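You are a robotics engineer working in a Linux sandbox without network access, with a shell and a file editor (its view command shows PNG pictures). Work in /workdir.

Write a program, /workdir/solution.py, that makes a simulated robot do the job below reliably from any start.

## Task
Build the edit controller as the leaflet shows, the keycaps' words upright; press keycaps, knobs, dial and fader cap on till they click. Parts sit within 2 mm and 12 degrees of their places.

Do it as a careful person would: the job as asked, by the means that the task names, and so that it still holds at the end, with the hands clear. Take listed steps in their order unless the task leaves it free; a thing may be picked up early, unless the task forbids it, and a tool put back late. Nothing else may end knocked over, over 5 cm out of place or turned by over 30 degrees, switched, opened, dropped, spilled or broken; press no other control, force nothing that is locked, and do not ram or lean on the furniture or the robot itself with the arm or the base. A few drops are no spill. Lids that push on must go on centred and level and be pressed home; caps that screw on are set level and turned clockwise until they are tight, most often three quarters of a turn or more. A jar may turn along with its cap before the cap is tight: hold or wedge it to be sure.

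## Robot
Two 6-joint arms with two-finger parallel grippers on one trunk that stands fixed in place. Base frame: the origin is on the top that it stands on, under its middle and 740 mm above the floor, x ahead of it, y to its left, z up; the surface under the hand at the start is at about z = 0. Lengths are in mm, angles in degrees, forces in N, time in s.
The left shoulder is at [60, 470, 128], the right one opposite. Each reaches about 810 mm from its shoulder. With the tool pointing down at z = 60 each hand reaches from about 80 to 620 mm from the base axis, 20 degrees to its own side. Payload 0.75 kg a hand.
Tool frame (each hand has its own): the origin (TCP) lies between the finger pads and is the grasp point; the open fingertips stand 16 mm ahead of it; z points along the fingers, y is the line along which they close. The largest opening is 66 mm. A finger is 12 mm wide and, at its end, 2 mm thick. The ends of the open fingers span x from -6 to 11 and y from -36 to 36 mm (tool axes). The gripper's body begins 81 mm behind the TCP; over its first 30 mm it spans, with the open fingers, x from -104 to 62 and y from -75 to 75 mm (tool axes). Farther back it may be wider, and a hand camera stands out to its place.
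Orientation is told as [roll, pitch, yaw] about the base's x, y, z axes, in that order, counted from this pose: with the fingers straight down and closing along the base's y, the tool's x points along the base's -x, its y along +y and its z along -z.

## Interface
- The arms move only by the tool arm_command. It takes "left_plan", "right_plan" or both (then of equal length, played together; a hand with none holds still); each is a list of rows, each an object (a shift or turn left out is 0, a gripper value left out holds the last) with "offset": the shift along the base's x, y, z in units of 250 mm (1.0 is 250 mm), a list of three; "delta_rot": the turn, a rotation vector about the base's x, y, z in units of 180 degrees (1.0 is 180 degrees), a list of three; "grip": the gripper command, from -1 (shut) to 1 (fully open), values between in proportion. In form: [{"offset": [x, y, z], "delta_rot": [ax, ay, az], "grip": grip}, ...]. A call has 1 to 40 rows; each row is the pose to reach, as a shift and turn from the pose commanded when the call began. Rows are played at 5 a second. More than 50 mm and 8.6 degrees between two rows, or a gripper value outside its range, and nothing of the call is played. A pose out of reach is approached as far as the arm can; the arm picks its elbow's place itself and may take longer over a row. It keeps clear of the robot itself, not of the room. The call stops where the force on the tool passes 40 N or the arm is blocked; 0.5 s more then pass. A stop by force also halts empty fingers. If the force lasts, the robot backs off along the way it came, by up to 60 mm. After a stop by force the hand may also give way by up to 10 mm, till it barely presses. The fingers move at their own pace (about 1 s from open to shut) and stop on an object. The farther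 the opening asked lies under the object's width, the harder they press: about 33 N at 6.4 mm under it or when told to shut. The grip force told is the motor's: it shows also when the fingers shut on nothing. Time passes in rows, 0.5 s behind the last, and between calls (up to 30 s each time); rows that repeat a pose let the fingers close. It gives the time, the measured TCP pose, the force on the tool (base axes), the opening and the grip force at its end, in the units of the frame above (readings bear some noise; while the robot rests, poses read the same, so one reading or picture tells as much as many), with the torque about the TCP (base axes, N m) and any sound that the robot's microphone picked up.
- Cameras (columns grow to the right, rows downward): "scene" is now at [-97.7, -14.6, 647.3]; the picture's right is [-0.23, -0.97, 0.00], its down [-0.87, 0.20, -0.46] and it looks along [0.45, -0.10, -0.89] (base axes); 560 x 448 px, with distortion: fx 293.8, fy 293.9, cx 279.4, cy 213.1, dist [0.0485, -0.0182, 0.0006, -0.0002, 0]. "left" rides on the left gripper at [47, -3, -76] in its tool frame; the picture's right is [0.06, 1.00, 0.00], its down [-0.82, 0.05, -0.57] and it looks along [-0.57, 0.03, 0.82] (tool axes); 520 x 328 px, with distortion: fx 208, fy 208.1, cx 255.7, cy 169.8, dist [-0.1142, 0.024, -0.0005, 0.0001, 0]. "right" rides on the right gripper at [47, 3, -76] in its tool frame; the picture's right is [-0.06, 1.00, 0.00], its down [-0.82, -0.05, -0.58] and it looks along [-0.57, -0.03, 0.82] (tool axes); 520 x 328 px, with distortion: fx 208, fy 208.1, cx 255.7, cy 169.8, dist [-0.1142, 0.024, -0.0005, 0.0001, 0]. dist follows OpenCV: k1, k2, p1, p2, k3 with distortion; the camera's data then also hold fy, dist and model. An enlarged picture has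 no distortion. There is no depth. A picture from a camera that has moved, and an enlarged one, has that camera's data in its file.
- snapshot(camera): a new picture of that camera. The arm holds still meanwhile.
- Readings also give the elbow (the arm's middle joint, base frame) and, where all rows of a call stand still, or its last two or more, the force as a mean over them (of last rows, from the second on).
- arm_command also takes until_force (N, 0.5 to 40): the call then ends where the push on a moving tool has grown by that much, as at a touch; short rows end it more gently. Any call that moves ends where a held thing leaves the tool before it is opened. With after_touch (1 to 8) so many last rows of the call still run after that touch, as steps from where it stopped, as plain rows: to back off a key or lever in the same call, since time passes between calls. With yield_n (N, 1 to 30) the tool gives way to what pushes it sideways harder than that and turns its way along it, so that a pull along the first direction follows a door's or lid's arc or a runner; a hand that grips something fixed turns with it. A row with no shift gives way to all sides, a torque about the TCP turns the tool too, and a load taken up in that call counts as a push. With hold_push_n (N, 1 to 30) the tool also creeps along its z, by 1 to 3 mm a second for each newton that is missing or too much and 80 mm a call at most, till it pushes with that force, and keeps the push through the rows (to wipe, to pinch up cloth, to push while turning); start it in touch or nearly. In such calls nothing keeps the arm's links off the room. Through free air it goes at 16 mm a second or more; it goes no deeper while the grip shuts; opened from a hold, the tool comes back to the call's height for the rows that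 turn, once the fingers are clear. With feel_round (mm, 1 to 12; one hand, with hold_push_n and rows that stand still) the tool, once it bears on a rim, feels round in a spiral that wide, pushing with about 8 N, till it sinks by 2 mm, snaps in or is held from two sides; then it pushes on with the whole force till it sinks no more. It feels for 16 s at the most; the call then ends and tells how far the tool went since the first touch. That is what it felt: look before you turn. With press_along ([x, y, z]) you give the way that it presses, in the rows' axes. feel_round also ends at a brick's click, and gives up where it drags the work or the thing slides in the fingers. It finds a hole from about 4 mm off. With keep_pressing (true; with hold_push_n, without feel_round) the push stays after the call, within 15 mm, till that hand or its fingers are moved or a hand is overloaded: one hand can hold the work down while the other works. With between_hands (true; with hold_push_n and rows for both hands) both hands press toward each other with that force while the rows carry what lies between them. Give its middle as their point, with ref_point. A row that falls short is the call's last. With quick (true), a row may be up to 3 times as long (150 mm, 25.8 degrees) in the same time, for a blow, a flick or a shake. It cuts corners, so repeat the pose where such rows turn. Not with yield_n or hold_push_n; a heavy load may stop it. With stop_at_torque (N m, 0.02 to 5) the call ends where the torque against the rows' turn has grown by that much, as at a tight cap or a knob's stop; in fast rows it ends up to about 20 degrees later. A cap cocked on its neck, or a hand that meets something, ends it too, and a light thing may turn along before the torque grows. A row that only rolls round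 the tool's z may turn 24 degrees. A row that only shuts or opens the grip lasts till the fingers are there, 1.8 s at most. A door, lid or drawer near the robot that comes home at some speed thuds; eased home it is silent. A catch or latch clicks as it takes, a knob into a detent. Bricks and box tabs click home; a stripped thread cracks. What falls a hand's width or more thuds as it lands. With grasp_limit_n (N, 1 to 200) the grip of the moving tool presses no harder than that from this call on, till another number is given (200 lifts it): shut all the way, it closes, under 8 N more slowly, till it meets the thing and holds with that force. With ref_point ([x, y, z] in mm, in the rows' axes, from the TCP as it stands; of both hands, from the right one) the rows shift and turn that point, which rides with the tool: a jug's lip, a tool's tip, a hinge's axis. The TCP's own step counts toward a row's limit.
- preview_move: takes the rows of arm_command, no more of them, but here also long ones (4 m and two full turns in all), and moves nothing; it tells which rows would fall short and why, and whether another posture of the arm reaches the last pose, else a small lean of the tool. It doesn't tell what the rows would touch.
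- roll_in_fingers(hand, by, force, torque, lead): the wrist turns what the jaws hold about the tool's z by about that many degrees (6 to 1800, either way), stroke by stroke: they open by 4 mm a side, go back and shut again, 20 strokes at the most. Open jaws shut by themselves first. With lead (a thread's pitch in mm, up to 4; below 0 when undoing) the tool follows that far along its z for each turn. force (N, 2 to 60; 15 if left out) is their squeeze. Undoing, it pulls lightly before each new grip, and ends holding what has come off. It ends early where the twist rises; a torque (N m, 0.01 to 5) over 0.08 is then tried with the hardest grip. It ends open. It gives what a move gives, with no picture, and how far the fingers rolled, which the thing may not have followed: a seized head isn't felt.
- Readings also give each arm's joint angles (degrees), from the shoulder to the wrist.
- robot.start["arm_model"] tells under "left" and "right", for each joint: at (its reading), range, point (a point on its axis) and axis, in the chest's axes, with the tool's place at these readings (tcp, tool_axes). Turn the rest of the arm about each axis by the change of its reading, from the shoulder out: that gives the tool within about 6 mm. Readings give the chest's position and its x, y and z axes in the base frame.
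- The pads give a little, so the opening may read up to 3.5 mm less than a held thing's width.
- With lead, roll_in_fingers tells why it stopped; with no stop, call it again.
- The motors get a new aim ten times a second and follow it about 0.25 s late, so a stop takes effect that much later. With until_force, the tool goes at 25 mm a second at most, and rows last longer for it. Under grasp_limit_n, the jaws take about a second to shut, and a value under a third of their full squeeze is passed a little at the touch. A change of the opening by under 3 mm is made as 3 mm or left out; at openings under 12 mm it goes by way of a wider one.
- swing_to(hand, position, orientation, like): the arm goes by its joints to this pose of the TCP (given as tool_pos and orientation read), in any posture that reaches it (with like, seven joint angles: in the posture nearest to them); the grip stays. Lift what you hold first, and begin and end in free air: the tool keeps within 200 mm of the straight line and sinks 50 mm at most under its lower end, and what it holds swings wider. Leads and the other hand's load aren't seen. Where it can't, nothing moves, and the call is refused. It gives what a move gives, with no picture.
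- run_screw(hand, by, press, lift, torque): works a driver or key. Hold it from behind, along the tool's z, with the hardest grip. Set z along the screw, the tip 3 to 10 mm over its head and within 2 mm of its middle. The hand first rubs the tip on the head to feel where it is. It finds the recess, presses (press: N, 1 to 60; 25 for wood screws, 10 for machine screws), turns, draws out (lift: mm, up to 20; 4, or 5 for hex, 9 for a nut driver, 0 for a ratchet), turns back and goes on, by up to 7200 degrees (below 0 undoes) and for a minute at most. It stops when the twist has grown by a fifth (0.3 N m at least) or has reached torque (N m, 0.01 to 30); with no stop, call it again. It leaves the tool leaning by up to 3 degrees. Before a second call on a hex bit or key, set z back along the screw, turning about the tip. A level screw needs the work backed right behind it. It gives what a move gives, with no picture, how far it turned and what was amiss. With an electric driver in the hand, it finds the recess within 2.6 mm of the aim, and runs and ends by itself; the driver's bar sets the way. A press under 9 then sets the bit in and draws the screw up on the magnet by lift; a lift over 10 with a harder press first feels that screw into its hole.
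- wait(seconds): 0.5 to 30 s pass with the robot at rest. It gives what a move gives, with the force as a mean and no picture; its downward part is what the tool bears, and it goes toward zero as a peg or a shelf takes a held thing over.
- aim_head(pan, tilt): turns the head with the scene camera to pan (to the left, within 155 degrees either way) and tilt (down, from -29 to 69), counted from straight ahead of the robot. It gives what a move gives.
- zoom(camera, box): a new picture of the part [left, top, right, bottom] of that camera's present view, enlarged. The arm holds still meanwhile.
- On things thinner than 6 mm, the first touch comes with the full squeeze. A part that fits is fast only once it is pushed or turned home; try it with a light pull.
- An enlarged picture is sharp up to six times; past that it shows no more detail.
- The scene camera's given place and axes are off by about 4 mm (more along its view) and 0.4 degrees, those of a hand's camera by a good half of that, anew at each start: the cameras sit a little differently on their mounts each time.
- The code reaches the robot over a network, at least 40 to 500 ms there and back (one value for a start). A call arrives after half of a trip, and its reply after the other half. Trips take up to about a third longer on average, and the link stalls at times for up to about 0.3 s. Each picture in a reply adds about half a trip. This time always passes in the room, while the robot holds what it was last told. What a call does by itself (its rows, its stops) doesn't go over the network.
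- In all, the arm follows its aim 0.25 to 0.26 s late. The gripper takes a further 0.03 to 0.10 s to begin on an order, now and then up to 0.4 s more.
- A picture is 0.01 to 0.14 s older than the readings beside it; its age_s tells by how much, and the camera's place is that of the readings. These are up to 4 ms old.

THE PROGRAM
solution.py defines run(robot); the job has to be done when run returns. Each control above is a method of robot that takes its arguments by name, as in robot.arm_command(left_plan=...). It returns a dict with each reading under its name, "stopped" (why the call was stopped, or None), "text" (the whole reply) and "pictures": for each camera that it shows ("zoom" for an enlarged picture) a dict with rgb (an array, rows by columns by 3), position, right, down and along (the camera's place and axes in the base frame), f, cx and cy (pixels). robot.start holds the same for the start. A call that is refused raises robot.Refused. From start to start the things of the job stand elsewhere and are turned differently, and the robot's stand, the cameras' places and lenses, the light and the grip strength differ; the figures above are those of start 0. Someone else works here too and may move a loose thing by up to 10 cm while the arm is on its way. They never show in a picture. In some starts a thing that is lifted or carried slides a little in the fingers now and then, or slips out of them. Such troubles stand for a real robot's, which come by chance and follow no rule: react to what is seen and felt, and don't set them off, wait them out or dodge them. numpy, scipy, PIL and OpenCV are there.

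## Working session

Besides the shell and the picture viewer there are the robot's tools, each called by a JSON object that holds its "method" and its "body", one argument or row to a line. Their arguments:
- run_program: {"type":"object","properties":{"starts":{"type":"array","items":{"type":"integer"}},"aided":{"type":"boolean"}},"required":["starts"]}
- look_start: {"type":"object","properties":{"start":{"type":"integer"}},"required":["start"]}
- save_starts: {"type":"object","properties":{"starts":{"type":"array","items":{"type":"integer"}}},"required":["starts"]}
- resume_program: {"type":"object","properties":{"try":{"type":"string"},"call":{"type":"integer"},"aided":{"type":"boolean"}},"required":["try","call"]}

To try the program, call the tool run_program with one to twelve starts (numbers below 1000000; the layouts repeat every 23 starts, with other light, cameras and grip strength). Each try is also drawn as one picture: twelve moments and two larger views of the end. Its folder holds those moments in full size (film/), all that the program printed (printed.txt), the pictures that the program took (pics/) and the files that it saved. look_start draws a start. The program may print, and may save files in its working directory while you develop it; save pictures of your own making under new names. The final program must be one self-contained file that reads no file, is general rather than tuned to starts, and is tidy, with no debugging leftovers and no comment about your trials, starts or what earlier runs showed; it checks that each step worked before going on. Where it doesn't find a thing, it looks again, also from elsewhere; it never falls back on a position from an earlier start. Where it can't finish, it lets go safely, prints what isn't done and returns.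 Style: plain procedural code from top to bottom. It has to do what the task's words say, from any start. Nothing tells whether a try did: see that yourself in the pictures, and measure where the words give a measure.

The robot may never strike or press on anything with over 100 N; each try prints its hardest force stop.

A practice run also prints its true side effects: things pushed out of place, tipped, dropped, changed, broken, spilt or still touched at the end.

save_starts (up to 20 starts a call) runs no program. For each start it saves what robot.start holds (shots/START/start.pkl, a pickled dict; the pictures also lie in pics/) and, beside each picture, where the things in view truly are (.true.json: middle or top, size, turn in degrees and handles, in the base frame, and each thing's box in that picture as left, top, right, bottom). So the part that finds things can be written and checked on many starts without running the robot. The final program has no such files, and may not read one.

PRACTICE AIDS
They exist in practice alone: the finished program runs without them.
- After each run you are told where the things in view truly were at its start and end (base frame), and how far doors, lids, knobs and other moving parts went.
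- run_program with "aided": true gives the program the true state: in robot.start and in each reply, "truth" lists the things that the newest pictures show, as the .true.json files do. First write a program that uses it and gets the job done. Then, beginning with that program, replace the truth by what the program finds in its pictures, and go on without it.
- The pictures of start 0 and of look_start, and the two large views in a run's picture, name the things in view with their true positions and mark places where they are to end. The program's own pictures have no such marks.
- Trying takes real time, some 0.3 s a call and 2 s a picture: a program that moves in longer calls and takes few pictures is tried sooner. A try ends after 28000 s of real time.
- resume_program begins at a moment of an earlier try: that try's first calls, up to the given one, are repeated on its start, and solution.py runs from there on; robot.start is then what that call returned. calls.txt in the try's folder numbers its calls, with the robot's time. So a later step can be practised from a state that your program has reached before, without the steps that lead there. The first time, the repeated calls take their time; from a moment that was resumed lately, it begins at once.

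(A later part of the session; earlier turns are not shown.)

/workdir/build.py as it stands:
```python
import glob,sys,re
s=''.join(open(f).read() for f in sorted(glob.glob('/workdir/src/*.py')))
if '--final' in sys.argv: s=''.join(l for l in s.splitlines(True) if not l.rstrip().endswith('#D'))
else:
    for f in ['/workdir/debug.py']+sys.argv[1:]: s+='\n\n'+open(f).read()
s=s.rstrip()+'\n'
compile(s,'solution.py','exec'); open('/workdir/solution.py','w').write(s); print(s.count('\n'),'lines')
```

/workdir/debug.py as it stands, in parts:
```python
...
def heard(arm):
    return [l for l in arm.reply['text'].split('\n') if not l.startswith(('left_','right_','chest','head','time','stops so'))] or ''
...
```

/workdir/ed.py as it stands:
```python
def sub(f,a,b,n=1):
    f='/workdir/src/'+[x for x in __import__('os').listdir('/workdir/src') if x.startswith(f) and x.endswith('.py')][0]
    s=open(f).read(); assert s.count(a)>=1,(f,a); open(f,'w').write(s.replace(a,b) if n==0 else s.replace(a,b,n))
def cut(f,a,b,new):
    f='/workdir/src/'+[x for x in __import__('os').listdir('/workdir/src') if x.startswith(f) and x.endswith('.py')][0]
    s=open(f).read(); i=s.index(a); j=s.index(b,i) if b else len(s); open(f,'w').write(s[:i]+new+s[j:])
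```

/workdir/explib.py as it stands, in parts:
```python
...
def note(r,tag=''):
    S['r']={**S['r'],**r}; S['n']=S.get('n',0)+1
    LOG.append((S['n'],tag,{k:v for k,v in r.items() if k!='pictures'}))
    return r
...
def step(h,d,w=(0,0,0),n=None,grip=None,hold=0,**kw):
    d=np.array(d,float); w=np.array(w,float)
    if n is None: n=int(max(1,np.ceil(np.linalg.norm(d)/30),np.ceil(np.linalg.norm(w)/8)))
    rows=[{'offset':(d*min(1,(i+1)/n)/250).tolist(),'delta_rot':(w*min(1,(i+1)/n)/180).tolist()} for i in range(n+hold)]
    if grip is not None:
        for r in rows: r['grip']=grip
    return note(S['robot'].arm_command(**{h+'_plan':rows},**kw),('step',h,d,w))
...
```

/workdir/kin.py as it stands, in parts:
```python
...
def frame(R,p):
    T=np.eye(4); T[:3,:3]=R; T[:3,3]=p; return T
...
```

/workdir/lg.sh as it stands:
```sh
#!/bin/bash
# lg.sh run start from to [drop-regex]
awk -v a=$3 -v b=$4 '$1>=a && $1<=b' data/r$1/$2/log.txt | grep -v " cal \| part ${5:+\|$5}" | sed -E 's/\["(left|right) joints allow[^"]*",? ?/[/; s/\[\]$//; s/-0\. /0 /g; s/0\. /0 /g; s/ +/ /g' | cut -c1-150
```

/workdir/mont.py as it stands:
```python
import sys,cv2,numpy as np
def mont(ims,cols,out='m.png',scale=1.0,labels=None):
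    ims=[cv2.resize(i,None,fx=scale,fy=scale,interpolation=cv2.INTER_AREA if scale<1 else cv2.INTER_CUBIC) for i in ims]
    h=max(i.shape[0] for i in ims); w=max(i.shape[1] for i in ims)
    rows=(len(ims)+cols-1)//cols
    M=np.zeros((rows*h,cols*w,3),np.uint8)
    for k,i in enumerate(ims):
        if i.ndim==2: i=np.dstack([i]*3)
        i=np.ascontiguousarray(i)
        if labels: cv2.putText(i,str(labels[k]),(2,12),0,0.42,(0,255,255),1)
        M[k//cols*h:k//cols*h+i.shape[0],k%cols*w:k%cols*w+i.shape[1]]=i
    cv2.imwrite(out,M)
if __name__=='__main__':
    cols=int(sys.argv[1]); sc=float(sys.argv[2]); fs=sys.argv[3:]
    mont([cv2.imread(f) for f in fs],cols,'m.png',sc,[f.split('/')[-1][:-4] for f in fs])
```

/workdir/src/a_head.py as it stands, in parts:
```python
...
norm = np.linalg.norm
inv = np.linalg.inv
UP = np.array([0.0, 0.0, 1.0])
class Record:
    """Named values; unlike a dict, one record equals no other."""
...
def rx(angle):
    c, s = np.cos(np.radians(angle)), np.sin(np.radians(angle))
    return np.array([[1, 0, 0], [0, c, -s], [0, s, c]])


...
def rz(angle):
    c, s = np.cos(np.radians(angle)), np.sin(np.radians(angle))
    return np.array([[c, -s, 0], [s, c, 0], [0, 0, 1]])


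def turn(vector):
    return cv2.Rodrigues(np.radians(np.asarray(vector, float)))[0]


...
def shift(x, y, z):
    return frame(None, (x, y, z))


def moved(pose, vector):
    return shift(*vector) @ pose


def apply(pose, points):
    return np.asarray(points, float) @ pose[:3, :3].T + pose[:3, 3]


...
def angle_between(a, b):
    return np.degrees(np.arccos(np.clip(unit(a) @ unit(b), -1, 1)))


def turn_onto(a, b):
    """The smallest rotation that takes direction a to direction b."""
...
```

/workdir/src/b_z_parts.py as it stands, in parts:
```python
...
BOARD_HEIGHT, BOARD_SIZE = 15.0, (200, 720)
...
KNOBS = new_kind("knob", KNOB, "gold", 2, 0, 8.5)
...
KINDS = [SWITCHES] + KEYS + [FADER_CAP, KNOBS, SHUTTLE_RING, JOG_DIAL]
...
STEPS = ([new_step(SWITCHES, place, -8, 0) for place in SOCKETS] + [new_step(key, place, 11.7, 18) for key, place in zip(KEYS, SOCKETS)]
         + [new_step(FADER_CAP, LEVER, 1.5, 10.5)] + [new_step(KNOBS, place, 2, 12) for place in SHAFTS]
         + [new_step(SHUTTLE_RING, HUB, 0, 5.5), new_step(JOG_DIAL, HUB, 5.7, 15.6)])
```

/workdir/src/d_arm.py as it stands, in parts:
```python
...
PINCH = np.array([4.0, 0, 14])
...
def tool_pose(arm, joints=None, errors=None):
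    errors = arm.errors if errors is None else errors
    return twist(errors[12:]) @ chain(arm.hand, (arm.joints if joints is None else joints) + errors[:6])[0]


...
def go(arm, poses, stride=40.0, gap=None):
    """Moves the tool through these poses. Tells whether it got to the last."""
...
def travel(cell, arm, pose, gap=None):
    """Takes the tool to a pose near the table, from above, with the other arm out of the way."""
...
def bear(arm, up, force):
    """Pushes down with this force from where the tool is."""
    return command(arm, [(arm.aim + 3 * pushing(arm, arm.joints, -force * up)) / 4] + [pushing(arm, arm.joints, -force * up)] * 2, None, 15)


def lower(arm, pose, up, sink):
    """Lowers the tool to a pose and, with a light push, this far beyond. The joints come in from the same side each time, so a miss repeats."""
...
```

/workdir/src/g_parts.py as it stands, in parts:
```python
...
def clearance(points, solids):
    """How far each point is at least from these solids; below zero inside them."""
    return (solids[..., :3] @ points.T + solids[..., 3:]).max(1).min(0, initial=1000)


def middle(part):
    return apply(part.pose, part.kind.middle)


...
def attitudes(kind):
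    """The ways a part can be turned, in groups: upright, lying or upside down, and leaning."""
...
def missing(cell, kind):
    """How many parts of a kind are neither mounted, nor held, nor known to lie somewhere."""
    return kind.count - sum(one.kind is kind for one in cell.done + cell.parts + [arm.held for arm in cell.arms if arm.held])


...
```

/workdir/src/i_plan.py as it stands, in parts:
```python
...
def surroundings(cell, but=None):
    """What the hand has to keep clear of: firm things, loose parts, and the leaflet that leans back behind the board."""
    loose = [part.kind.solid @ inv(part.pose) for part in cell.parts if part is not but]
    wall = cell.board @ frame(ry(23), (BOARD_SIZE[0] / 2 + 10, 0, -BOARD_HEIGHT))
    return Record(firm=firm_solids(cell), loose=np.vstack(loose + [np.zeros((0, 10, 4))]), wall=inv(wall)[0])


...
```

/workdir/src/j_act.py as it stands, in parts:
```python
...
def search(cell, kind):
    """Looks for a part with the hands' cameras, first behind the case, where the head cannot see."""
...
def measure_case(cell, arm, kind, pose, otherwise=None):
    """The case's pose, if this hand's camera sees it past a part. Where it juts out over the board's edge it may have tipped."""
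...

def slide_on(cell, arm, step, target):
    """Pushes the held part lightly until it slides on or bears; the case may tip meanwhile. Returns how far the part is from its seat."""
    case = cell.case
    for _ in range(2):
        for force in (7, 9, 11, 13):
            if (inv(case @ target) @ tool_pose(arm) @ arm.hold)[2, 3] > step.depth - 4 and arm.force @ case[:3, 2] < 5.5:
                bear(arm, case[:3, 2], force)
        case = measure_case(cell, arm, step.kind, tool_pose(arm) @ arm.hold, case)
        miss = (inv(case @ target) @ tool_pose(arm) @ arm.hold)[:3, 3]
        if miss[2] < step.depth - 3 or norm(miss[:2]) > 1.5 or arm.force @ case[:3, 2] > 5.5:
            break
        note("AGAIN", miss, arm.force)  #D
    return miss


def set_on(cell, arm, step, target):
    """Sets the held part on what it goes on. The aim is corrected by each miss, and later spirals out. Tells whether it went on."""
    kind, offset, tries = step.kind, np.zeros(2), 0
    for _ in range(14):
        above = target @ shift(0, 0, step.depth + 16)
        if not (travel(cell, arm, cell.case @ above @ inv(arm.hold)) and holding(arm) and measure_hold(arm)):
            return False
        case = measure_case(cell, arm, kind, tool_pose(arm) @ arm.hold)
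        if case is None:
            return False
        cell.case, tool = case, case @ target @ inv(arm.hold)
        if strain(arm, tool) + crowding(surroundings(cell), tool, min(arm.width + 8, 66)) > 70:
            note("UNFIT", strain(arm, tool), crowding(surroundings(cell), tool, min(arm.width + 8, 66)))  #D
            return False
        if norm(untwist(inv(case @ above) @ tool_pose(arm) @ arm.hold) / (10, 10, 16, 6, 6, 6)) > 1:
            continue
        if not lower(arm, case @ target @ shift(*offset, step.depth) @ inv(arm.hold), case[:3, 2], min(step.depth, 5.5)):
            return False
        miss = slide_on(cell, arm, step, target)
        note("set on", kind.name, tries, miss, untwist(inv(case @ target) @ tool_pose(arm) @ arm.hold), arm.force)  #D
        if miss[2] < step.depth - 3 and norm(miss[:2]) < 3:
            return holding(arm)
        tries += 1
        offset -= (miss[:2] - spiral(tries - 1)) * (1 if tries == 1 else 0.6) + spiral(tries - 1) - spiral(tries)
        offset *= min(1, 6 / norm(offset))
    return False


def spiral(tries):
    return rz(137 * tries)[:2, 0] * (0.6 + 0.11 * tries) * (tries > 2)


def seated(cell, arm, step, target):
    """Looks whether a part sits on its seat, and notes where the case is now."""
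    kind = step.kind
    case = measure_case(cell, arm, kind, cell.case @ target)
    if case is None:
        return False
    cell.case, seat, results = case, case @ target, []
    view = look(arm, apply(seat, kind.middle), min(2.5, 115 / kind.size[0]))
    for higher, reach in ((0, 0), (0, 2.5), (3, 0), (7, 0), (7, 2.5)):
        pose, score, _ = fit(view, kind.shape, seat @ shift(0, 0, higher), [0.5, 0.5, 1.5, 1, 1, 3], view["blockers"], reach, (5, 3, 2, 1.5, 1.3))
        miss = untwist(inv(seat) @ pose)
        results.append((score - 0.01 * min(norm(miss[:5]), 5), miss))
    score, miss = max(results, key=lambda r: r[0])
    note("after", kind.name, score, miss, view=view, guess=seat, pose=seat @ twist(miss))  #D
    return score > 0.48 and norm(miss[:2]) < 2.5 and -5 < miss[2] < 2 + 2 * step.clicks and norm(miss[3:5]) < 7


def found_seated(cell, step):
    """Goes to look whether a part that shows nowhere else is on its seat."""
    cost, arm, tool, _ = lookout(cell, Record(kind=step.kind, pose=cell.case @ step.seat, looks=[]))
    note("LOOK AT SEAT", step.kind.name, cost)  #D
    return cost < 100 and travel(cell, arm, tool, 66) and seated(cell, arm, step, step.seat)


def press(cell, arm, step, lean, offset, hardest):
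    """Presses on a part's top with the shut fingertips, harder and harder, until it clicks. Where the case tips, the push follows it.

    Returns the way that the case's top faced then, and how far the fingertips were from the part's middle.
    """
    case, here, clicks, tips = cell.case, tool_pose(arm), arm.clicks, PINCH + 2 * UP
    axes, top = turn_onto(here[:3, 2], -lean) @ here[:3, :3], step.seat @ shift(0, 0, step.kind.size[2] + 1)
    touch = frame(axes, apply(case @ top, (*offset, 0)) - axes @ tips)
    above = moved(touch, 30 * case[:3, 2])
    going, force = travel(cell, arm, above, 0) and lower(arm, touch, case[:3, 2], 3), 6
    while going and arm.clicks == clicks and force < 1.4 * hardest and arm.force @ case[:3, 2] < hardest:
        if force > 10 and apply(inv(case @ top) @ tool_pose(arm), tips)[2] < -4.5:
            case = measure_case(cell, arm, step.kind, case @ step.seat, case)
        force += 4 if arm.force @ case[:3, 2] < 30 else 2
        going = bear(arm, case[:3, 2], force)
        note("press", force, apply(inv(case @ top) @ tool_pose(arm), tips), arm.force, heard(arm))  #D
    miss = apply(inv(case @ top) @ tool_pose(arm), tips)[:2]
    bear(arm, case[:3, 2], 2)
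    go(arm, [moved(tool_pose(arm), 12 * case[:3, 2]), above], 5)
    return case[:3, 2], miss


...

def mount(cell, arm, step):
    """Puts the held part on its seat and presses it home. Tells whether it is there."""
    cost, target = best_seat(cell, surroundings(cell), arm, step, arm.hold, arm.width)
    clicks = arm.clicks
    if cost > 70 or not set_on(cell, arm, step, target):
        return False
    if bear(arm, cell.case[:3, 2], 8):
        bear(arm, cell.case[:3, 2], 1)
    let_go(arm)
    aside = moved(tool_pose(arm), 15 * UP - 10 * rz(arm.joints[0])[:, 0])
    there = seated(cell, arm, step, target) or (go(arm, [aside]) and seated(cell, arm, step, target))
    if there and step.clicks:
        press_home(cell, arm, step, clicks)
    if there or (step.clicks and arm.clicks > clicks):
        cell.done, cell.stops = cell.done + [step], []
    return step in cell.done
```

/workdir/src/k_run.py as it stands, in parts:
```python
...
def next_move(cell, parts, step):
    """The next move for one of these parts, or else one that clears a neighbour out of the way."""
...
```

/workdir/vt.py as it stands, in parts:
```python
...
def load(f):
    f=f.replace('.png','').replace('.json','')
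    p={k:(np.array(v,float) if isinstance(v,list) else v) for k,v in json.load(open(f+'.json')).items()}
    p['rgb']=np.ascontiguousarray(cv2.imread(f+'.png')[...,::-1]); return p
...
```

```bash
cd /workdir; cat > t_loop.py <<'E'
# planner in closed loop with noisy rests
from dev import *
import dev,collections
S=pickle.load(open('data/scene.pkl','rb')); PARTS=pickle.load(open('data/parts.pkl','rb'))
def mkarm(h): return Record(hand=h,errors=np.r_[rng.normal(0,[.5,.5,.5,1.5,1.2,1.8]),np.zeros(6),rng.normal(0,[3,3,3,.2,.2,.2])])
def noisy(kind,p):
    c=apply(p,kind.middle); R=turn(rng.normal(0,[1,1,4]))
    return shift(*(c+np.r_[rng.normal(0,2.5,2),rng.uniform(-1.5,2)]))@frame(R)@shift(*-c)@p
C=collections.Counter(); t0=time.time()
for seed in range(int(sys.argv[1]),int(sys.argv[2])):
    rng=np.random.default_rng(seed); N=list(PARTS)[seed%len(PARTS)]
    k=int(rng.integers(len(STEPS))); step=STEPS[k]
    cell=Record(failures=[],stops=[],board=S[N][1],case=S[N][2],done=STEPS[:k],arms=[mkarm('left'),mkarm('right')],parts=[])
    for kk,p in PARTS[N]:
        if missing(Record(done=cell.done+[step],parts=cell.parts,arms=[]),KINDS[kk])>0: cell.parts.append(Record(kind=KINDS[kk],pose=p,known=True))
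    kind=step.kind; groups=attitudes(kind); opts=list(groups[0])[:2]+list(groups[1])+([rx(180)] if kind.word or kind is KNOBS else [])*3
    for _ in range(200):
        A=rz(rng.uniform(0,360))@opts[rng.integers(len(opts))]; xy=np.array([rng.uniform(90,385),rng.uniform(-370,300),0])
        xy[2]=15*(np.abs(apply(inv(cell.board),xy)[:2])<np.divide(BOARD_SIZE,2)).all()
        p=frame(A,xy-(A@kind.middle)*(1,1,0)-(kind.points@A[2]).min()*UP); room=surroundings(cell)
        if clearance(apply(p,kind.skin),np.vstack([room.firm,room.loose])).min()>-0.1 and np.abs(np.abs(apply(inv(cell.board),xy)[0])-100)>6: break
    part=Record(kind=kind,pose=noisy(kind,p),known=True); cell.parts.append(part); out=[]; first=middle(part).round(); z=round(p[2,2],1)
    for n in range(12):
        m=next_move(cell,[part],step)
        if m is None: out.append('NONE'); break
        tl=lambda T:round(np.degrees(np.arcsin(T[2,0])))
        if m.release is None: out.append(f'{m.arm.hand[0]}{m.cost:.0f}'); break
        out.append(f"({'' if m.part is part else m.part.kind.name} {m.arm.hand[0]}{m.cost:.0f} {tl(m.tool)}>{tl(m.release@inv(m.hold))} @{m.rest[0,3]:.0f},{m.rest[1,3]:.0f})"); m.part.pose=noisy(m.part.kind,m.rest); cell.stops.append(m.rest[:3,3])
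    C[len(cell.stops) if out[-1]!='NONE' else 'NONE']+=1
    if len(cell.stops)>3 or out[-1]=='NONE': print(seed,N,kind.name,first,z,' '.join(out),flush=True)
print(C,round(time.time()-t0))
E
(timeout 560 python3 t_loop.py 0 250 > /tmp/m0.txt 2>&1 & timeout 560 python3 t_loop.py 250 500 > /tmp/m1.txt 2>&1 & wait); cat /tmp/m0.txt /tmp/m1.txt | cut -c1-330
```

```text
49 21 switch [106.  10.  10.] 0.0 NONE
74 10 switch [363.   1.  26.] 0.0 NONE
101 3 switch [166.  11.  11.] 0.0 NONE
108 18 switch [349. -13.  23.] 0.0 NONE
115 14 STOP keycap [92. 26. 13.] 0.0 NONE
137 16 OUT keycap [  97. -363.    9.] -1.0 NONE
148 18 switch [ 117. -171.    9.] 0.0 NONE
176 15 switch [346.   2.  23.] 0.0 NONE
Counter({1: 156, 2: 53, 0: 27, 'NONE': 8, 3: 6}) 370
252 7 knob [328. 254.  26.] 0.0 ( l4 5>3 @107,-10) ( r4 0>0 @71,-132) ( r3 0>0 @71,-132) ( r3 0>0 @71,-177) ( r10 20>-51 @70,-185) r0
272 7 switch [ 119. -179.   10.] 0.0 (MARK keycap r0 0>0 @70,-110) NONE
328 18 switch [252.  93.  23.] 0.0 NONE
329 21 PLAY keycap [322.  95.  27.] 0.0 NONE
345 14 switch [ 119. -349.    8.] 0.0 NONE
365 14 switch [261. -52.  24.] 0.0 (MARK keycap r0 0>0 @115,-245) NONE
385 14 shuttle ring [241. 191.  22.] 1.0 NONE
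396 15 STOP keycap [ 98. -49.  12.] 0.0 NONE
417 16 switch [ 179. -168.   10.] 0.0 NONE
495 14 switch [  92. -362.   10.] 0.0 NONE
Counter({1: 147, 2: 65, 0: 23, 'NONE': 9, 3: 5, 5: 1}) 371
```

```bash
cd /workdir; cat > t_moved.py <<'E'
import glob,re,numpy as np
np.set_printoptions(precision=0,suppress=True)
n=0
for d in sorted(glob.glob('data/r2[0-9]/*')):
    L=open(d+'/log.txt').read().split('\n'); n+=1
    first={}; mv=None
    for i,l in enumerate(L):
        m=re.match(r'(\d+) \S+ part (.*) ([\d.]+) \[(.*)\] ([\d.]+)',l)
        if m:
            c=int(m[1]); p=np.array(m[4].split(),float)
            if c<75: first.setdefault(m[2],[]).append(p)
            elif m[2] in first and min(np.linalg.norm(p-q) for q in first[m[2]])>20:
                q=min(first[m[2]],key=lambda q:np.linalg.norm(p-q)); first[m[2]].append(p)
                print(d[5:],c,m[2],m[3],q,'->',p,m[5], '|', ' '.join(L[j].split()[2] for j in range(max(i-30,0),i) if re.search('MISSED|DROPPED|EMPTY|TROUBLE|search',L[j])))
print(n)
E
python3 t_moved.py
```

```text
r20/15 84 switch 0.86 [223. 169.  28.] -> [254. 151.  28.] 0.14 | MISSED
r20/15 160 switch 0.84 [348.  85.  28.] -> [292. -16.  57.] 0.46 | DROPPED TROUBLE
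r20/17 137 switch 0.81 [145. 195.   9.] -> [115. 167.  13.] 0.31 | MISSED
r20/18 217 IN keycap 0.97 [ 279. -296.   22.] -> [ 261. -320.   22.] 0.02 | MISSED
r20/2 175 switch 0.59 [223. 127.  28.] -> [246.  13.  65.] 134.44 | search
r20/2 236 switch 0.61 [246.  13.  65.] -> [293. -29.  68.] 0.04 | MISSED search
r20/2 321 switch 0.55 [223. 127.  28.] -> [162.  93.   9.] 89.93 | TROUBLE
r20/20 221 switch 0.82 [142. 151.   9.] -> [100.  80.  13.] 0.06 | MISSED
r20/3 82 switch 0.78 [191. 215.  28.] -> [231. 216.  28.] 0.30 | MISSED
r20/37 394 PLAY keycap 1.09 [ 195. -326.   22.] -> [ 274. -359.   22.] 0.01 | MISSED
r20/9 102 switch 0.76 [214. 142.  28.] -> [115.  10.  13.] 0.45 | MISSED
r21/48 187 switch 0.77 [171.  84.   9.] -> [158. 156.   9.] 90.01 | MISSED
r21/53 128 switch 0.86 [204. 193.  28.] -> [173. 194.  28.] 0.11 | MISSED
r21/65 127 switch 0.90 [223. 277.  28.] -> [234. 234.  28.] 0.26 | MISSED
r22/72 169 switch 0.89 [259. 146.  28.] -> [231. 158.  28.] 0.01 | MISSED
r22/73 119 switch 0.85 [240. 156.  28.] -> [243. 125.  28.] 0.17 | MISSED
r22/78 159 switch 0.77 [246. 123.  28.] -> [285. 174.  28.] 0.13 | MISSED
r22/78 290 switch 0.76 [208. 134.  28.] -> [117.  55.  13.] 0.29 | MISSED
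r22/79 82 switch 0.78 [291. 209.  28.] -> [377. 178.  28.] 0.20 | MISSED
r22/81 336 BACK keycap 0.96 [ 197. -340.   22.] -> [ 240. -383.   22.] 0.12 | MISSED
r22/89 191 switch 0.80 [139. 143.   9.] -> [98. 84. 13.] 0.08 | MISSED
r26/101 264 switch 0.83 [216. 137.  28.] -> [146. 109.  13.] 0.26 | MISSED
r26/109 224 switch 0.85 [274. 197.  28.] -> [325. 209.  28.] 0.31 | MISSED
r26/110 190 switch 0.68 [169. 120.   9.] -> [116. 198.   9.] 89.97 | EMPTY
r26/118 153 switch 0.87 [267. 152.  28.] -> [234. 180.  28.] 0.18 | MISSED
r26/118 582 knob 0.74 [343. 170.  25.] -> [331. 117.  24.] 0.15 | search search
r26/119 84 switch 0.83 [280. 230.  28.] -> [255. 246.  28.] 0.12 | MISSED
r26/132 256 switch 0.74 [155. 202.   9.] -> [85. 87. 13.] 0.54 | MISSED
46
```

```bash
cd /workdir; echo 135; ./lg.sh 26 135 472 486 CREEP | cut -c1-110; echo 101; ./lg.sh 26 101 340 372 "CREEP\|hold" | cut -c1-110;  ./lg.sh 26 101 470 496 "CREEP\|hold" | cut -c1-110; echo 112; grep -h " after " data/r26/112/log.txt | sort -k5 | awk '$(NF-6)<0.62 || $5<0.62' | head -3; grep -h " hold " data/r26/111/log.txt | grep " 0.4"
```

```text
135
473 707s case 0.87 [-0.2 0.2 0.2 -0.1 0 0 ]
473 707s set on fader cap 0 [0.2 -0.3 3.5] [0.1 -0.1 3.6 0.1 0.4 -0.2] [-1.1 1.1 2. ]
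478 713s case 0.80 [0 -0.4 0.2 0 0.2 0 ]
479 713s after fader cap 0.88 [0.1 0 1.3 -0.4 -0.2 -0.2]
482 722s press 10 [1.9 4.2 -2.1] [1.5 -4.7 11.5] 
483 724s SOUND ['heard: snap'] ['heard']
483 724s STOP left stopped in row 3 (left hand): the force on the tool passed its limit at 40 N (the readings 
483 724s press 14 [3.4 5.3 -2. ] [0 0.1 -0.2] ['heard: snap', 'stopped in row 3 (left hand): the force on the 
485 727s MOVE knob left 0.10 [310.5 193.1 37.4] 0.00 36.50 None
101
342 656s case 0.80 [0.2 0.3 0 -0.3 0 0 ]
342 656s set on IN keycap 2 [-0.9 1.1 1.9] [-0.6 1.6 1.7 0.1 -0.1 -0.2] [0.2 1.6 2.4]
347 664s case 0.82 [0.2 0.3 -0.5 0 0.1 0.1]
348 664s after IN keycap 0.84 [-0.6 0 1.7 0 -0.3 -0.6]
351 673s press 10 [-1.3 -2.1 -0.6] [0.2 0.4 1.3] 
352 675s press 14 [-4.6 -4.2 -4.4] [-0.5 -0.3 6. ] 
353 676s press 18 [-7. -3.9 -6.9] [-0.7 3.2 10.5] 
354 676s case 0.74 [-1.9 2.4 2.2 -5.3 -3.8 0 ]
355 681s press 22 [-5.6 -6.2 -3.8] [-0.8 3.3 15.2] 
356 682s press 26 [-5.6 -5.9 -3.8] [-1.6 4.5 22.6] 
357 684s press 30 [-5.1 -5.8 -3.9] [-1.9 4.9 31.9] 
358 686s press 32 [-4.9 -5.2 -4. ] [-2. 6.6 33.7] 
360 690s PRESS AGAIN IN keycap [3.4 3.7]
361 690s case 0.82 [-0.2 -0.1 0.1 -0.2 0 0 ]
364 698s press 10 [0.7 1.1 -1.7] [0.4 1.5 2.9] 
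365 700s press 14 [-2.3 0.7 -4.8] [-0.2 2.8 5.9] 
366 700s case 0.80 [-0.8 1.6 0.2 -3. -1.8 0 ]
367 702s press 18 [-3.1 -0.8 -3.1] [0 2.9 10.6] 
368 704s press 22 [-6. 0.4 -6. ] [-0.3 4.9 13. ] 
369 704s case 0.81 [-2.9 3.6 4. -6.9 -5.6 0 ]
370 706s SOUND ['heard: snap'] ['heard']
370 706s press 26 [-2.7 -2.3 -2.3] [-1. 2.6 22.1] ['heard: snap']
372 712s MOVE MARK keycap right 0.68 [214.7 -237.3 36.1] 0.00 40.00 None
473 899s case 0.83 [0.1 -0.1 -0.3 -0.3 0 0 ]
474 899s after BACK keycap 0.94 [-0.4 -0.3 1.2 0.6 -0.4 0 ]
477 908s press 10 [-2.2 -2.3 0 ] [0.6 0.1 2.8] 
478 909s press 14 [-4.1 -1.2 -1.6] [-0.4 3.8 9.5] 
479 910s press 18 [-5.3 -0.8 -1.9] [1.2 4.8 14.6] 
480 912s press 22 [-6.1 -0.1 -2.6] [0 4.3 21.7] 
481 914s press 26 [-6.5 -0.1 -2.5] [1.9 5.2 24.5] 
482 915s press 30 [-6.6 0 -2.6] [-0.2 4. 29.3] 
483 917s press 34 [-8.1 1.4 -3.4] [-0.9 6.3 28.5] 
484 918s press 38 [-10.3 2.8 -4.6] [-0.2 7.3 39. ] 
486 923s PRESS AGAIN BACK keycap [4. -1.9]
487 923s case 0.83 [0 0.2 0.4 0.5 0.1 0 ]
490 930s press 10 [3.1 -4.1 0.7] [0.2 1. 1.5] 
491 932s press 14 [1.1 -4.6 -1.1] [0 2.2 5.9] 
492 933s press 18 [-0.1 -3.8 -1.6] [-0.4 3.6 13.5] 
493 935s press 22 [-0.1 -3.5 -2.6] [1. 5.4 19.7] 
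494 936s SOUND ['heard: snap'] ['heard']
494 936s press 26 [-0.2 -3.4 -2.8] [1.1 2.8 24.8] ['heard: snap']
496 941s MOVE STOP keycap right 0.53 [272.6 -237.8 36. ] 0.00 40.00 None
112
560 932s after knob 0.49 [-0.7 0.9 5.7 -2.8 -2.1 2.9]
156 232s hold switch 0.43 [-1.9 -1.6  0.1 -0. -12.3  0. ]
381 598s hold BACK keycap 0.92 [0.  0. -0.1 0.  0.4 -0. ]
```

```bash
cd /workdir; echo 110; ./lg.sh 26 110 278 300 "CREEP\|hold" | cut -c1-110;  ./lg.sh 26 110 564 586 "CREEP\|hold" | cut -c1-110; echo 119; grep "set on\|AGAIN" data/r26/119/log.txt | sed -E 's/ +/ /g' | sed -n '8,13p;22,34p' | cut -c1-120; echo 107; ./lg.sh 26 107 146 190 "CREEP\|still" | cut -c1-130
```

```text
110
278 506s case 0.80 [0 0.1 0.2 0.4 -0.5 0 ]
279 506s after MARK keycap 0.95 [0.2 0.1 1.7 -0.2 0.1 -0.6]
282 516s press 10 [0.8 0.5 -4.3] [2. 1.3 5.3] 
283 517s press 14 [0 1.1 -5.4] [1.3 1.9 12.3] 
284 517s case 0.67 [-1.3 1.9 0 -4.5 -2.4 -0.2]
285 522s press 18 [1.6 -2.7 -2.1] [1.4 2.3 17.5] 
286 523s press 22 [1.6 -2.5 -1.7] [1.6 1.4 24.6] 
287 525s press 26 [1.5 -2.5 -1.7] [1.7 4.7 30.9] 
288 526s press 28 [1.6 -2.5 -1.7] [2.3 4.6 33.9] 
290 531s PRESS AGAIN MARK keycap [-1.1 1.7]
291 531s case 0.80 [0.1 0.1 -0.1 -0.1 -0.1 0 ]
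294 538s press 10 [-1.5 3.4 -4.8] [1.4 2.9 5.3] 
295 540s press 14 [-2.4 4.2 -5.3] [0.6 0.9 14.2] 
296 540s case 0.67 [-1.1 2. 0.1 -4.8 -2.4 -0.2]
297 544s press 18 [-0.5 0.3 -0.7] [-0.6 -1.9 18.7] 
298 545s SOUND ['heard: snap'] ['heard']
298 545s press 22 [-0.6 0.4 -1.7] [-0.5 -1.6 20.5] ['heard: snap']
300 550s MOVE OUT keycap right 0.11 [276.8 -353. 36. ] 0.00 40.00 None
566 1052s case 0.83 [0.4 -0.4 0.2 -0.3 0 0 ]
567 1052s after knob 0.60 [0.1 0.1 1.6 0 0.1 -0.5]
570 1060s press 10 [1. -1.4 -1.3] [-0.6 2.1 4.4] 
571 1062s press 14 [1.2 -1.5 -1.7] [-1.5 1.4 13.3] 
572 1063s press 18 [1.2 -1.4 -1.8] [-1. 0.3 16.1] 
573 1064s press 22 [1.4 -1.4 -2.3] [-1.8 2.8 20 ] 
574 1066s press 26 [2.1 -2.1 -2.5] [-1.7 1.8 25. ] 
575 1067s press 30 [1.9 -2.1 -2.6] [-0.8 2.7 33.3] 
577 1071s PRESS AGAIN knob [-1.3 1.5]
578 1071s case 0.87 [0 0.1 0.2 0.2 -0.1 0 ]
581 1079s press 10 [-1.8 0.6 -0.9] [-0.4 0.9 0.7] 
582 1080s press 14 [-0.7 1.1 -2.3] [-1. 3. 8.5] 
583 1082s press 18 [-0.7 1.1 -2.4] [-1. 2.5 17.6] 
584 1083s press 22 [-0.6 1.1 -2.5] [-2.7 2.1 21.1] 
585 1084s press 26 [-0.7 1.2 -2.7] [-1.3 3.7 25.9] 
586 1086s SOUND ['heard: snap'] ['heard']
586 1086s press 30 [-0.9 1.2 -3.6] [-0.7 4.5 26.2] ['heard: snap']
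119
304 528s set on IN keycap 1 [-0.4 1.4 1.8] [-0.6 1.4 1.8 -0.6 -0.1 -0.4] [1.9 2.8 3.1]
329 564s set on MARK keycap 0 [-1.6 0.8 6.2] [-1.4 1. 6.3 -0.6 -0.3 -0.3] [2.5 1.4 6.6]
334 571s set on MARK keycap 1 [1.6 0.1 6.2] [1.5 0.2 6.6 -0.8 -0.5 -0.3] [1.2 2.5 9. ]
339 577s set on MARK keycap 2 [-0.1 -1. 7. ] [-0.6 -1.1 7.3 -1. -0.5 -0.2] [1.2 0. 6. ]
344 584s set on MARK keycap 3 [-0.3 1.5 6.2] [-0.3 1.4 6.3 -0.7 -0.4 -0.3] [0.6 2.6 7.9]
351 594s set on MARK keycap 4 [-0.4 1.1 1.8] [-0.6 1.4 1.8 -0.7 -0.2 0.1] [1.4 3.1 4.6]
546 918s set on knob 0 [2.5 2.4 9.8] [0.8 1. 5.8 -0.1 -0.3 -0.3] [-0.1 0.3 1.9]
551 925s AGAIN [-1.2 0.3 8.6] [0.4 -0.6 1.3]
554 928s AGAIN [-0.8 0.7 8.2] [-0.3 -1.7 3. ]
554 928s set on knob 1 [-0.8 0.7 8.2] [-3.5 -1.1 0.8 0. 0. -0. ] [-0.3 -1.7 3. ]
560 937s AGAIN [-1.2 -0.2 8.5] [0.7 -1. 2.4]
563 940s AGAIN [-0.8 0.7 7.9] [-0.7 -3.4 4.6]
563 940s set on knob 2 [-0.8 0.7 7.9] [-3.2 -1.2 0.9 0.2 -0.1 -0.4] [-0.7 -3.4 4.6]
568 948s set on knob 3 [-0.6 0.3 3.9] [-0.3 0.3 4.1 0.4 -0.1 -0.2] [-0.5 0.2 2.4]
595 993s set on shuttle ring 0 [-2.7 -0.5 3.6] [-2.6 -0.2 3. 0.1 -0.3 -0.2] [-0.7 -4. 5.6]
600 1004s set on shuttle ring 1 [-0.4 -0.8 1.2] [-0.5 -0.6 1.4 0.1 -0.2 -0.4] [-0.3 -2.2 2.7]
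618 1034s set on jog dial 0 [-1.4 -0.5 9.9] [-1.5 -0.4 9.5 0.1 -0.6 -0. ] [0.8 4.6 9.7]
623 1041s set on jog dial 1 [-0.2 0.3 3.3] [-0.8 -0. 3.1 -0.1 -0.4 -0. ] [0.6 4. 2.3]
107
147 230s see switch 0.79 [2.3 0.9 1.2 0.3 0.4 -0.4]
147 230s locate 2 0.74 [2.3 0.2 0.7 0 0.2 -0.1]
147 230s MOVE switch left 9.37 [141.7 192.4 18. ] 40.00 34.00 [115. 175. 0.]
149 244s STOP left None [126.4 208.5 58.8] ["left hand out of reach, approached as far as the arm can: row 14 (row 14: the arm wou
149 244s SHORT left [-5. -0.3 -2.5 -6.9 7.2 2.8] [-89.9 -20.5 160.7 74.9 20.3 78.1] ["left hand out of reach, approached as far as
149 244s MISSED 
166 254s survey 0.96 [220.2 -69.2 40.8 2.7 -0.9 -150.2] [291.6 -55.6 15. 0 0 -0.4]
166 254s inspect switch left 1.69
168 291s see switch 0.79 [2.3 1. 1.1 0.2 0.5 -0.2]
168 291s locate 2 0.73 [2.3 0.2 0.4 0 0.4 -0.1]
168 291s MOVE switch left 8.72 [144.3 188.1 22.7] -45.00 34.00 [115. 175. 0.]
170 301s see switch 0.79 [0 -1. -0.3 -0.3 -0.3 -0.1]
174 306s closed in [-1.7 1. -0.5] [1.6 -0.9 -2.4]
175 307s shut 16.60 18.00
179 319s set down [0.1 -2.4 1. ] [-0.9 -2.1 7.1]
183 323s see switch 0.85 [0.5 2. 0.3 0.4 -0.3 -0.4]
183 323s MOVE switch left 0.90 [115.8 166.8 27.3] 0.00 34.00 None
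185 326s see switch 0.86 [0 0.7 0.1 -0.1 0.2 -0.4]
187 330s closed in [0.7 -0.3 0 ] [0 -0.3 1.4]
188 331s shut 16.60 18.00
```

```bash
cd /workdir; ./lg.sh 26 112 556 570 "CREEP\|hold" | cut -c1-110; cat > t_press.py <<'E'
import glob,re,numpy as np,sys
np.set_printoptions(precision=1,suppress=True,linewidth=200)
vec=lambda s:[np.array(x.split(),float) for x in re.findall(r'\[([-\d. ]+)\]',s)]
R=[]
for d in sorted(glob.glob(sys.argv[1])):
    cur=None
    for l in open(d+'/log.txt'):
        w=l.split()
        if len(w)<4: continue
        if w[2:4]==['set','on']:
            t=int(re.search(r' (\d+) \[',l)[1])
            if t==0: cur=dict(d=d,name=w[4],first=vec(l)[0][:2],p=[]); R.append(cur)
        if w[2]=='press' and cur: cur['p'].append((int(w[3]),vec(l)[0],vec(l)[1][2],'snap' in l))
K=[r for r in R if r['p'] and r['name'].isupper()]
A=np.array([np.r_[r['first'],r['p'][0][1][:2]] for r in K]); print(len(K),'corr\n',np.corrcoef(A.T).round(2)*10,A.std(0))
P=[r for r in R if r['p']]
first=np.array([np.linalg.norm(r['p'][0][1][:2]) for r in P]); last=np.array([np.linalg.norm(r['p'][-1][1][:2]) for r in P]); F=np.array([r['p'][-1][0] for r in P])
print('first',np.percentile(first,[10,50,75,90,97,100]),'last',np.percentile(last,[10,50,75,90,97,100]))
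for a,b in((0,1),(1,2),(2,3),(3,4),(4,5),(5,20)): m=(last>=a)&(last<b); print(a,b,m.sum(),F[m].mean() if m.any() else 0)
E
python3 t_press.py 'data/r2[0126]/*'; python3 t_press.py 'data/r26/*'
```

```text
559 932s case 0.87 [0 0 -0.5 -0.3 -0.2 0 ]
560 932s after knob 0.49 [-0.7 0.9 5.7 -2.8 -2.1 2.9]
562 935s case 0.89 [-0.2 0.1 0.4 0.2 0.2 0 ]
563 935s after knob 0.63 [0.1 -0.2 1.5 0.6 0 0.3]
566 942s press 10 [0.8 -0.2 -1.4] [-0.8 -1.4 7.6] 
567 944s press 14 [3.5 1.8 -7. ] [-1.3 -3.1 8.7] 
568 944s case 0.92 [2.3 1.6 3.3 -3.9 4.1 0 ]
569 946s press 18 [0.3 -1. 0.1] [-1.3 -3.9 17.8] 
570 947s SOUND ['heard: snap'] ['heard']
570 947s press 22 [-0.1 -0.6 -0.3] [-2.8 -6.2 24.9] ['heard: snap']
261 corr
 [[10.  -1.2  2.  -2.1]
 [-1.2 10.   0.6  2.9]
 [ 2.   0.6 10.  -0.1]
 [-2.1  2.9 -0.1 10. ]] [1.3 1.4 1.1 1.3]
first [0.7 1.4 2.  2.5 3.  5.4] last [0.6 1.6 2.4 3.2 5.4 8.2]
0 1 97 20.02061855670103
1 2 178 19.303370786516854
2 3 102 20.03921568627451
3 4 33 21.636363636363637
4 5 7 21.428571428571427
5 20 16 22.625
71 corr
 [[10.  -2.   0.1 -3.3]
 [-2.  10.  -0.1  3.5]
 [ 0.1 -0.1 10.   0.1]
 [-3.3  3.5  0.1 10. ]] [1.2 1.4 0.8 1.4]
first [0.7 1.4 2.  2.7 3.1 4.6] last [0.6 1.6 2.4 3.4 4.9 6.3]
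0 1 29 19.93103448275862
1 2 48 19.5
2 3 22 20.727272727272727
3 4 10 22.8
4 5 3 19.333333333333332
5 20 3 18.0
```

```bash
cd /workdir; python3 - <<'E'
from ed import *
cut('j_','def press(cell','def mount(cell','''def press(cell, arm, step, lean, offset, tries):
    """Presses on a part's top with the shut fingertips, harder and harder, until it clicks or they stray. Where the case tips, the push follows it.

    Returns the way that the case's top faced then, and how far the fingertips were from the part's middle.
    """
    case, here, clicks, tips = cell.case, tool_pose(arm), arm.clicks, PINCH + 2 * UP
    axes, top = turn_onto(here[:3, 2], -lean) @ here[:3, :3], step.seat @ shift(0, 0, step.kind.size[2] + 1)
    touch = frame(axes, apply(case @ top, (*offset, 0)) - axes @ tips)
    above, miss, force, hardest = moved(touch, 30 * case[:3, 2]), np.zeros(3), 6, 37 if tries else 33
    going = travel(cell, arm, above, 0) and lower(arm, touch, case[:3, 2], 3)
    while going and arm.clicks == clicks and norm(miss[:2]) < 4.5 + tries and force < 1.4 * hardest and arm.force @ case[:3, 2] < hardest:
        force += 4 if arm.force @ case[:3, 2] < 30 else 2
        going = bear(arm, case[:3, 2], force)
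        if arm.clicks == clicks and norm(apply(inv(case @ top) @ tool_pose(arm), tips) + UP) > 4:
            case = measure_case(cell, arm, step.kind, case @ step.seat, case)
        miss = apply(inv(case @ top) @ tool_pose(arm), tips)
        note("press", force, miss, arm.force, heard(arm))  #D
    bear(arm, case[:3, 2], 2)
    go(arm, [moved(tool_pose(arm), 12 * case[:3, 2]), above], 5)
    return case[:3, 2], miss[:2]


def press_home(cell, arm, step):
    """Presses a seated part, and tells whether it clicked. A part that is pressed off its middle cocks, so the aim is corrected each time."""
    lean, offset, clicks = cell.case[:3, 2], np.zeros(2), arm.clicks
    for tries in range(6):
        lean, miss = press(cell, arm, step, lean, offset + 2 * spiral(tries), tries)
        if arm.clicks == clicks:
            note("PRESS AGAIN", step.kind.name, miss)  #D
            cell.case = measure_case(cell, arm, step.kind, cell.case @ step.seat, cell.case)
        if arm.clicks > clicks:
            return True
        offset = np.clip(offset - 0.7 * miss, -4, 4)
    return False


''')
sub('j_','''    if there and step.clicks:
        press_home(cell, arm, step, clicks)
''','''    if there and step.clicks and arm.clicks == clicks and not press_home(cell, arm, step):
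        note("NO CLICK", step.kind.name)  #D
        there = found_seated(cell, step)
        cell.silent += [step] if there else []
''')
sub('j_','-5 < miss[2] < 2 + 2 * step.clicks and','-5 < miss[2] < (step.depth - 2.3 if step.clicks else 2) and')
cut('j_','def slide_on(','def set_on(','''def slide_on(cell, arm, step, target):
    """Pushes the held part lightly until it slides on or bears, and follows the case if that tips. Returns how far the part is from its seat."""
    case = cell.case
    for again in (False, True):
        for force in (7, 9, 11, 13):
            if (inv(case @ target) @ tool_pose(arm) @ arm.hold)[2, 3] > step.depth - 4 and arm.force @ case[:3, 2] < 5.5:
                bear(arm, case[:3, 2], force)
        case = measure_case(cell, arm, step.kind, tool_pose(arm) @ arm.hold, case)
        miss = (inv(case @ target) @ tool_pose(arm) @ arm.hold)[:3, 3]
        if again or miss[2] < step.depth - 3 or norm(miss[:2]) > 1.5 or arm.force @ case[:3, 2] > 5.5:
            return miss
        note("AGAIN", miss, arm.force, angle_between(case[:3, 2], cell.case[:3, 2]))  #D
        go(arm, [case @ target @ shift(0, 0, miss[2] - 1) @ inv(arm.hold)], 5)


''')
E
python3 build.py; sed -n '/^def mount/,$p' src/j_act.py; (timeout 550 python3 t_mock.py 0 6 > /tmp/m0.txt 2>&1 & timeout 550 python3 t_mock.py 6 12 > /tmp/m1.txt 2>&1 & wait); cat /tmp/m0.txt /tmp/m1.txt | cut -c1-260
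```

```text
1693 lines
def mount(cell, arm, step):
    """Puts the held part on its seat and presses it home. Tells whether it is there."""
    cost, target = best_seat(cell, surroundings(cell), arm, step, arm.hold, arm.width)
    clicks = arm.clicks
    if cost > 70 or not set_on(cell, arm, step, target):
        return False
    if bear(arm, cell.case[:3, 2], 8):
        bear(arm, cell.case[:3, 2], 1)
    let_go(arm)
    aside = moved(tool_pose(arm), 15 * UP - 10 * rz(arm.joints[0])[:, 0])
    there = seated(cell, arm, step, target) or (go(arm, [aside]) and seated(cell, arm, step, target))
    if there and step.clicks and arm.clicks == clicks and not press_home(cell, arm, step):
        note("NO CLICK", step.kind.name)  #D
        there = found_seated(cell, step)
        cell.silent += [step] if there else []
    if there or (step.clicks and arm.clicks > clicks):
        cell.done, cell.stops = cell.done + [step], []
    return step in cell.done
All parts are mounted.
0 0 0 4 {'MOVE': 26, 'PRESS AGAIN': 2, 'END': 1}
All parts are mounted.
Pressed, but no click was heard: BACK keycap
1 3 0.03 4 {'MOVE': 23, 'PRESS AGAIN': 7, 'NO CLICK': 1, 'LOOK AT SEAT': 1, 'END': 1}
All parts are mounted.
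2 7 0.08 5 {'MOVE': 38, 'MISSED': 6, 'DROPPED': 1, 'TROUBLE': 3, 'STOP': 2, 'SHORT': 2, 'search': 3, 'PRESS AGAIN': 3, 'PUT ASIDE': 1, 'END': 1}
All parts are mounted.
3 8 0 4 {'MOVE': 22, 'PRESS AGAIN': 2, 'END': 1}
All parts are mounted.
4 10 0.03 5 {'MOVE': 28, 'STOP': 1, 'SHORT': 1, 'END': 1}
All parts are mounted.
5 14 0.08 3 {'MOVE': 23, 'STOP': 4, 'SHORT': 4, 'UNFIT': 1, 'TROUBLE': 2, 'DROPPED': 1, 'search': 1, 'MISSED': 1, 'PRESS AGAIN': 3, 'END': 1}
All parts are mounted.
6 15 0 4 {'MOVE': 26, 'PRESS AGAIN': 1, 'END': 1}
All parts are mounted.
7 16 0.03 3 {'MOVE': 22, 'STOP': 2, 'SHORT': 1, 'MISSED': 1, 'PRESS AGAIN': 3, 'TROUBLE': 2, 'END': 1}
All parts are mounted.
8 18 0.08 4 {'MOVE': 30, 'STOP': 2, 'MISSED': 6, 'DROPPED': 1, 'PRESS AGAIN': 1, 'END': 1}
All parts are mounted.
9 21 0 3 {'MOVE': 19, 'END': 1}
All parts are mounted.
10 0 0.03 4 {'MOVE': 27, 'STOP': 1, 'SHORT': 1, 'TROUBLE': 2, 'DROPPED': 1, 'PRESS AGAIN': 2, 'END': 1}
All parts are mounted.
11 3 0.08 6 {'MOVE': 39, 'MISSED': 6, 'DROPPED': 1, 'TROUBLE': 2, 'STOP': 2, 'PUT ASIDE': 1, 'SHORT': 1, 'search': 3, 'PRESS AGAIN': 2, 'END': 1}
```

```bash
cd /workdir; python3 build.py; cp solution.py data/solution_027.py; df -h /workdir | tail -1
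```

```text
1693 lines
/dev/vda        252G  7.4G   74G  10% /
```

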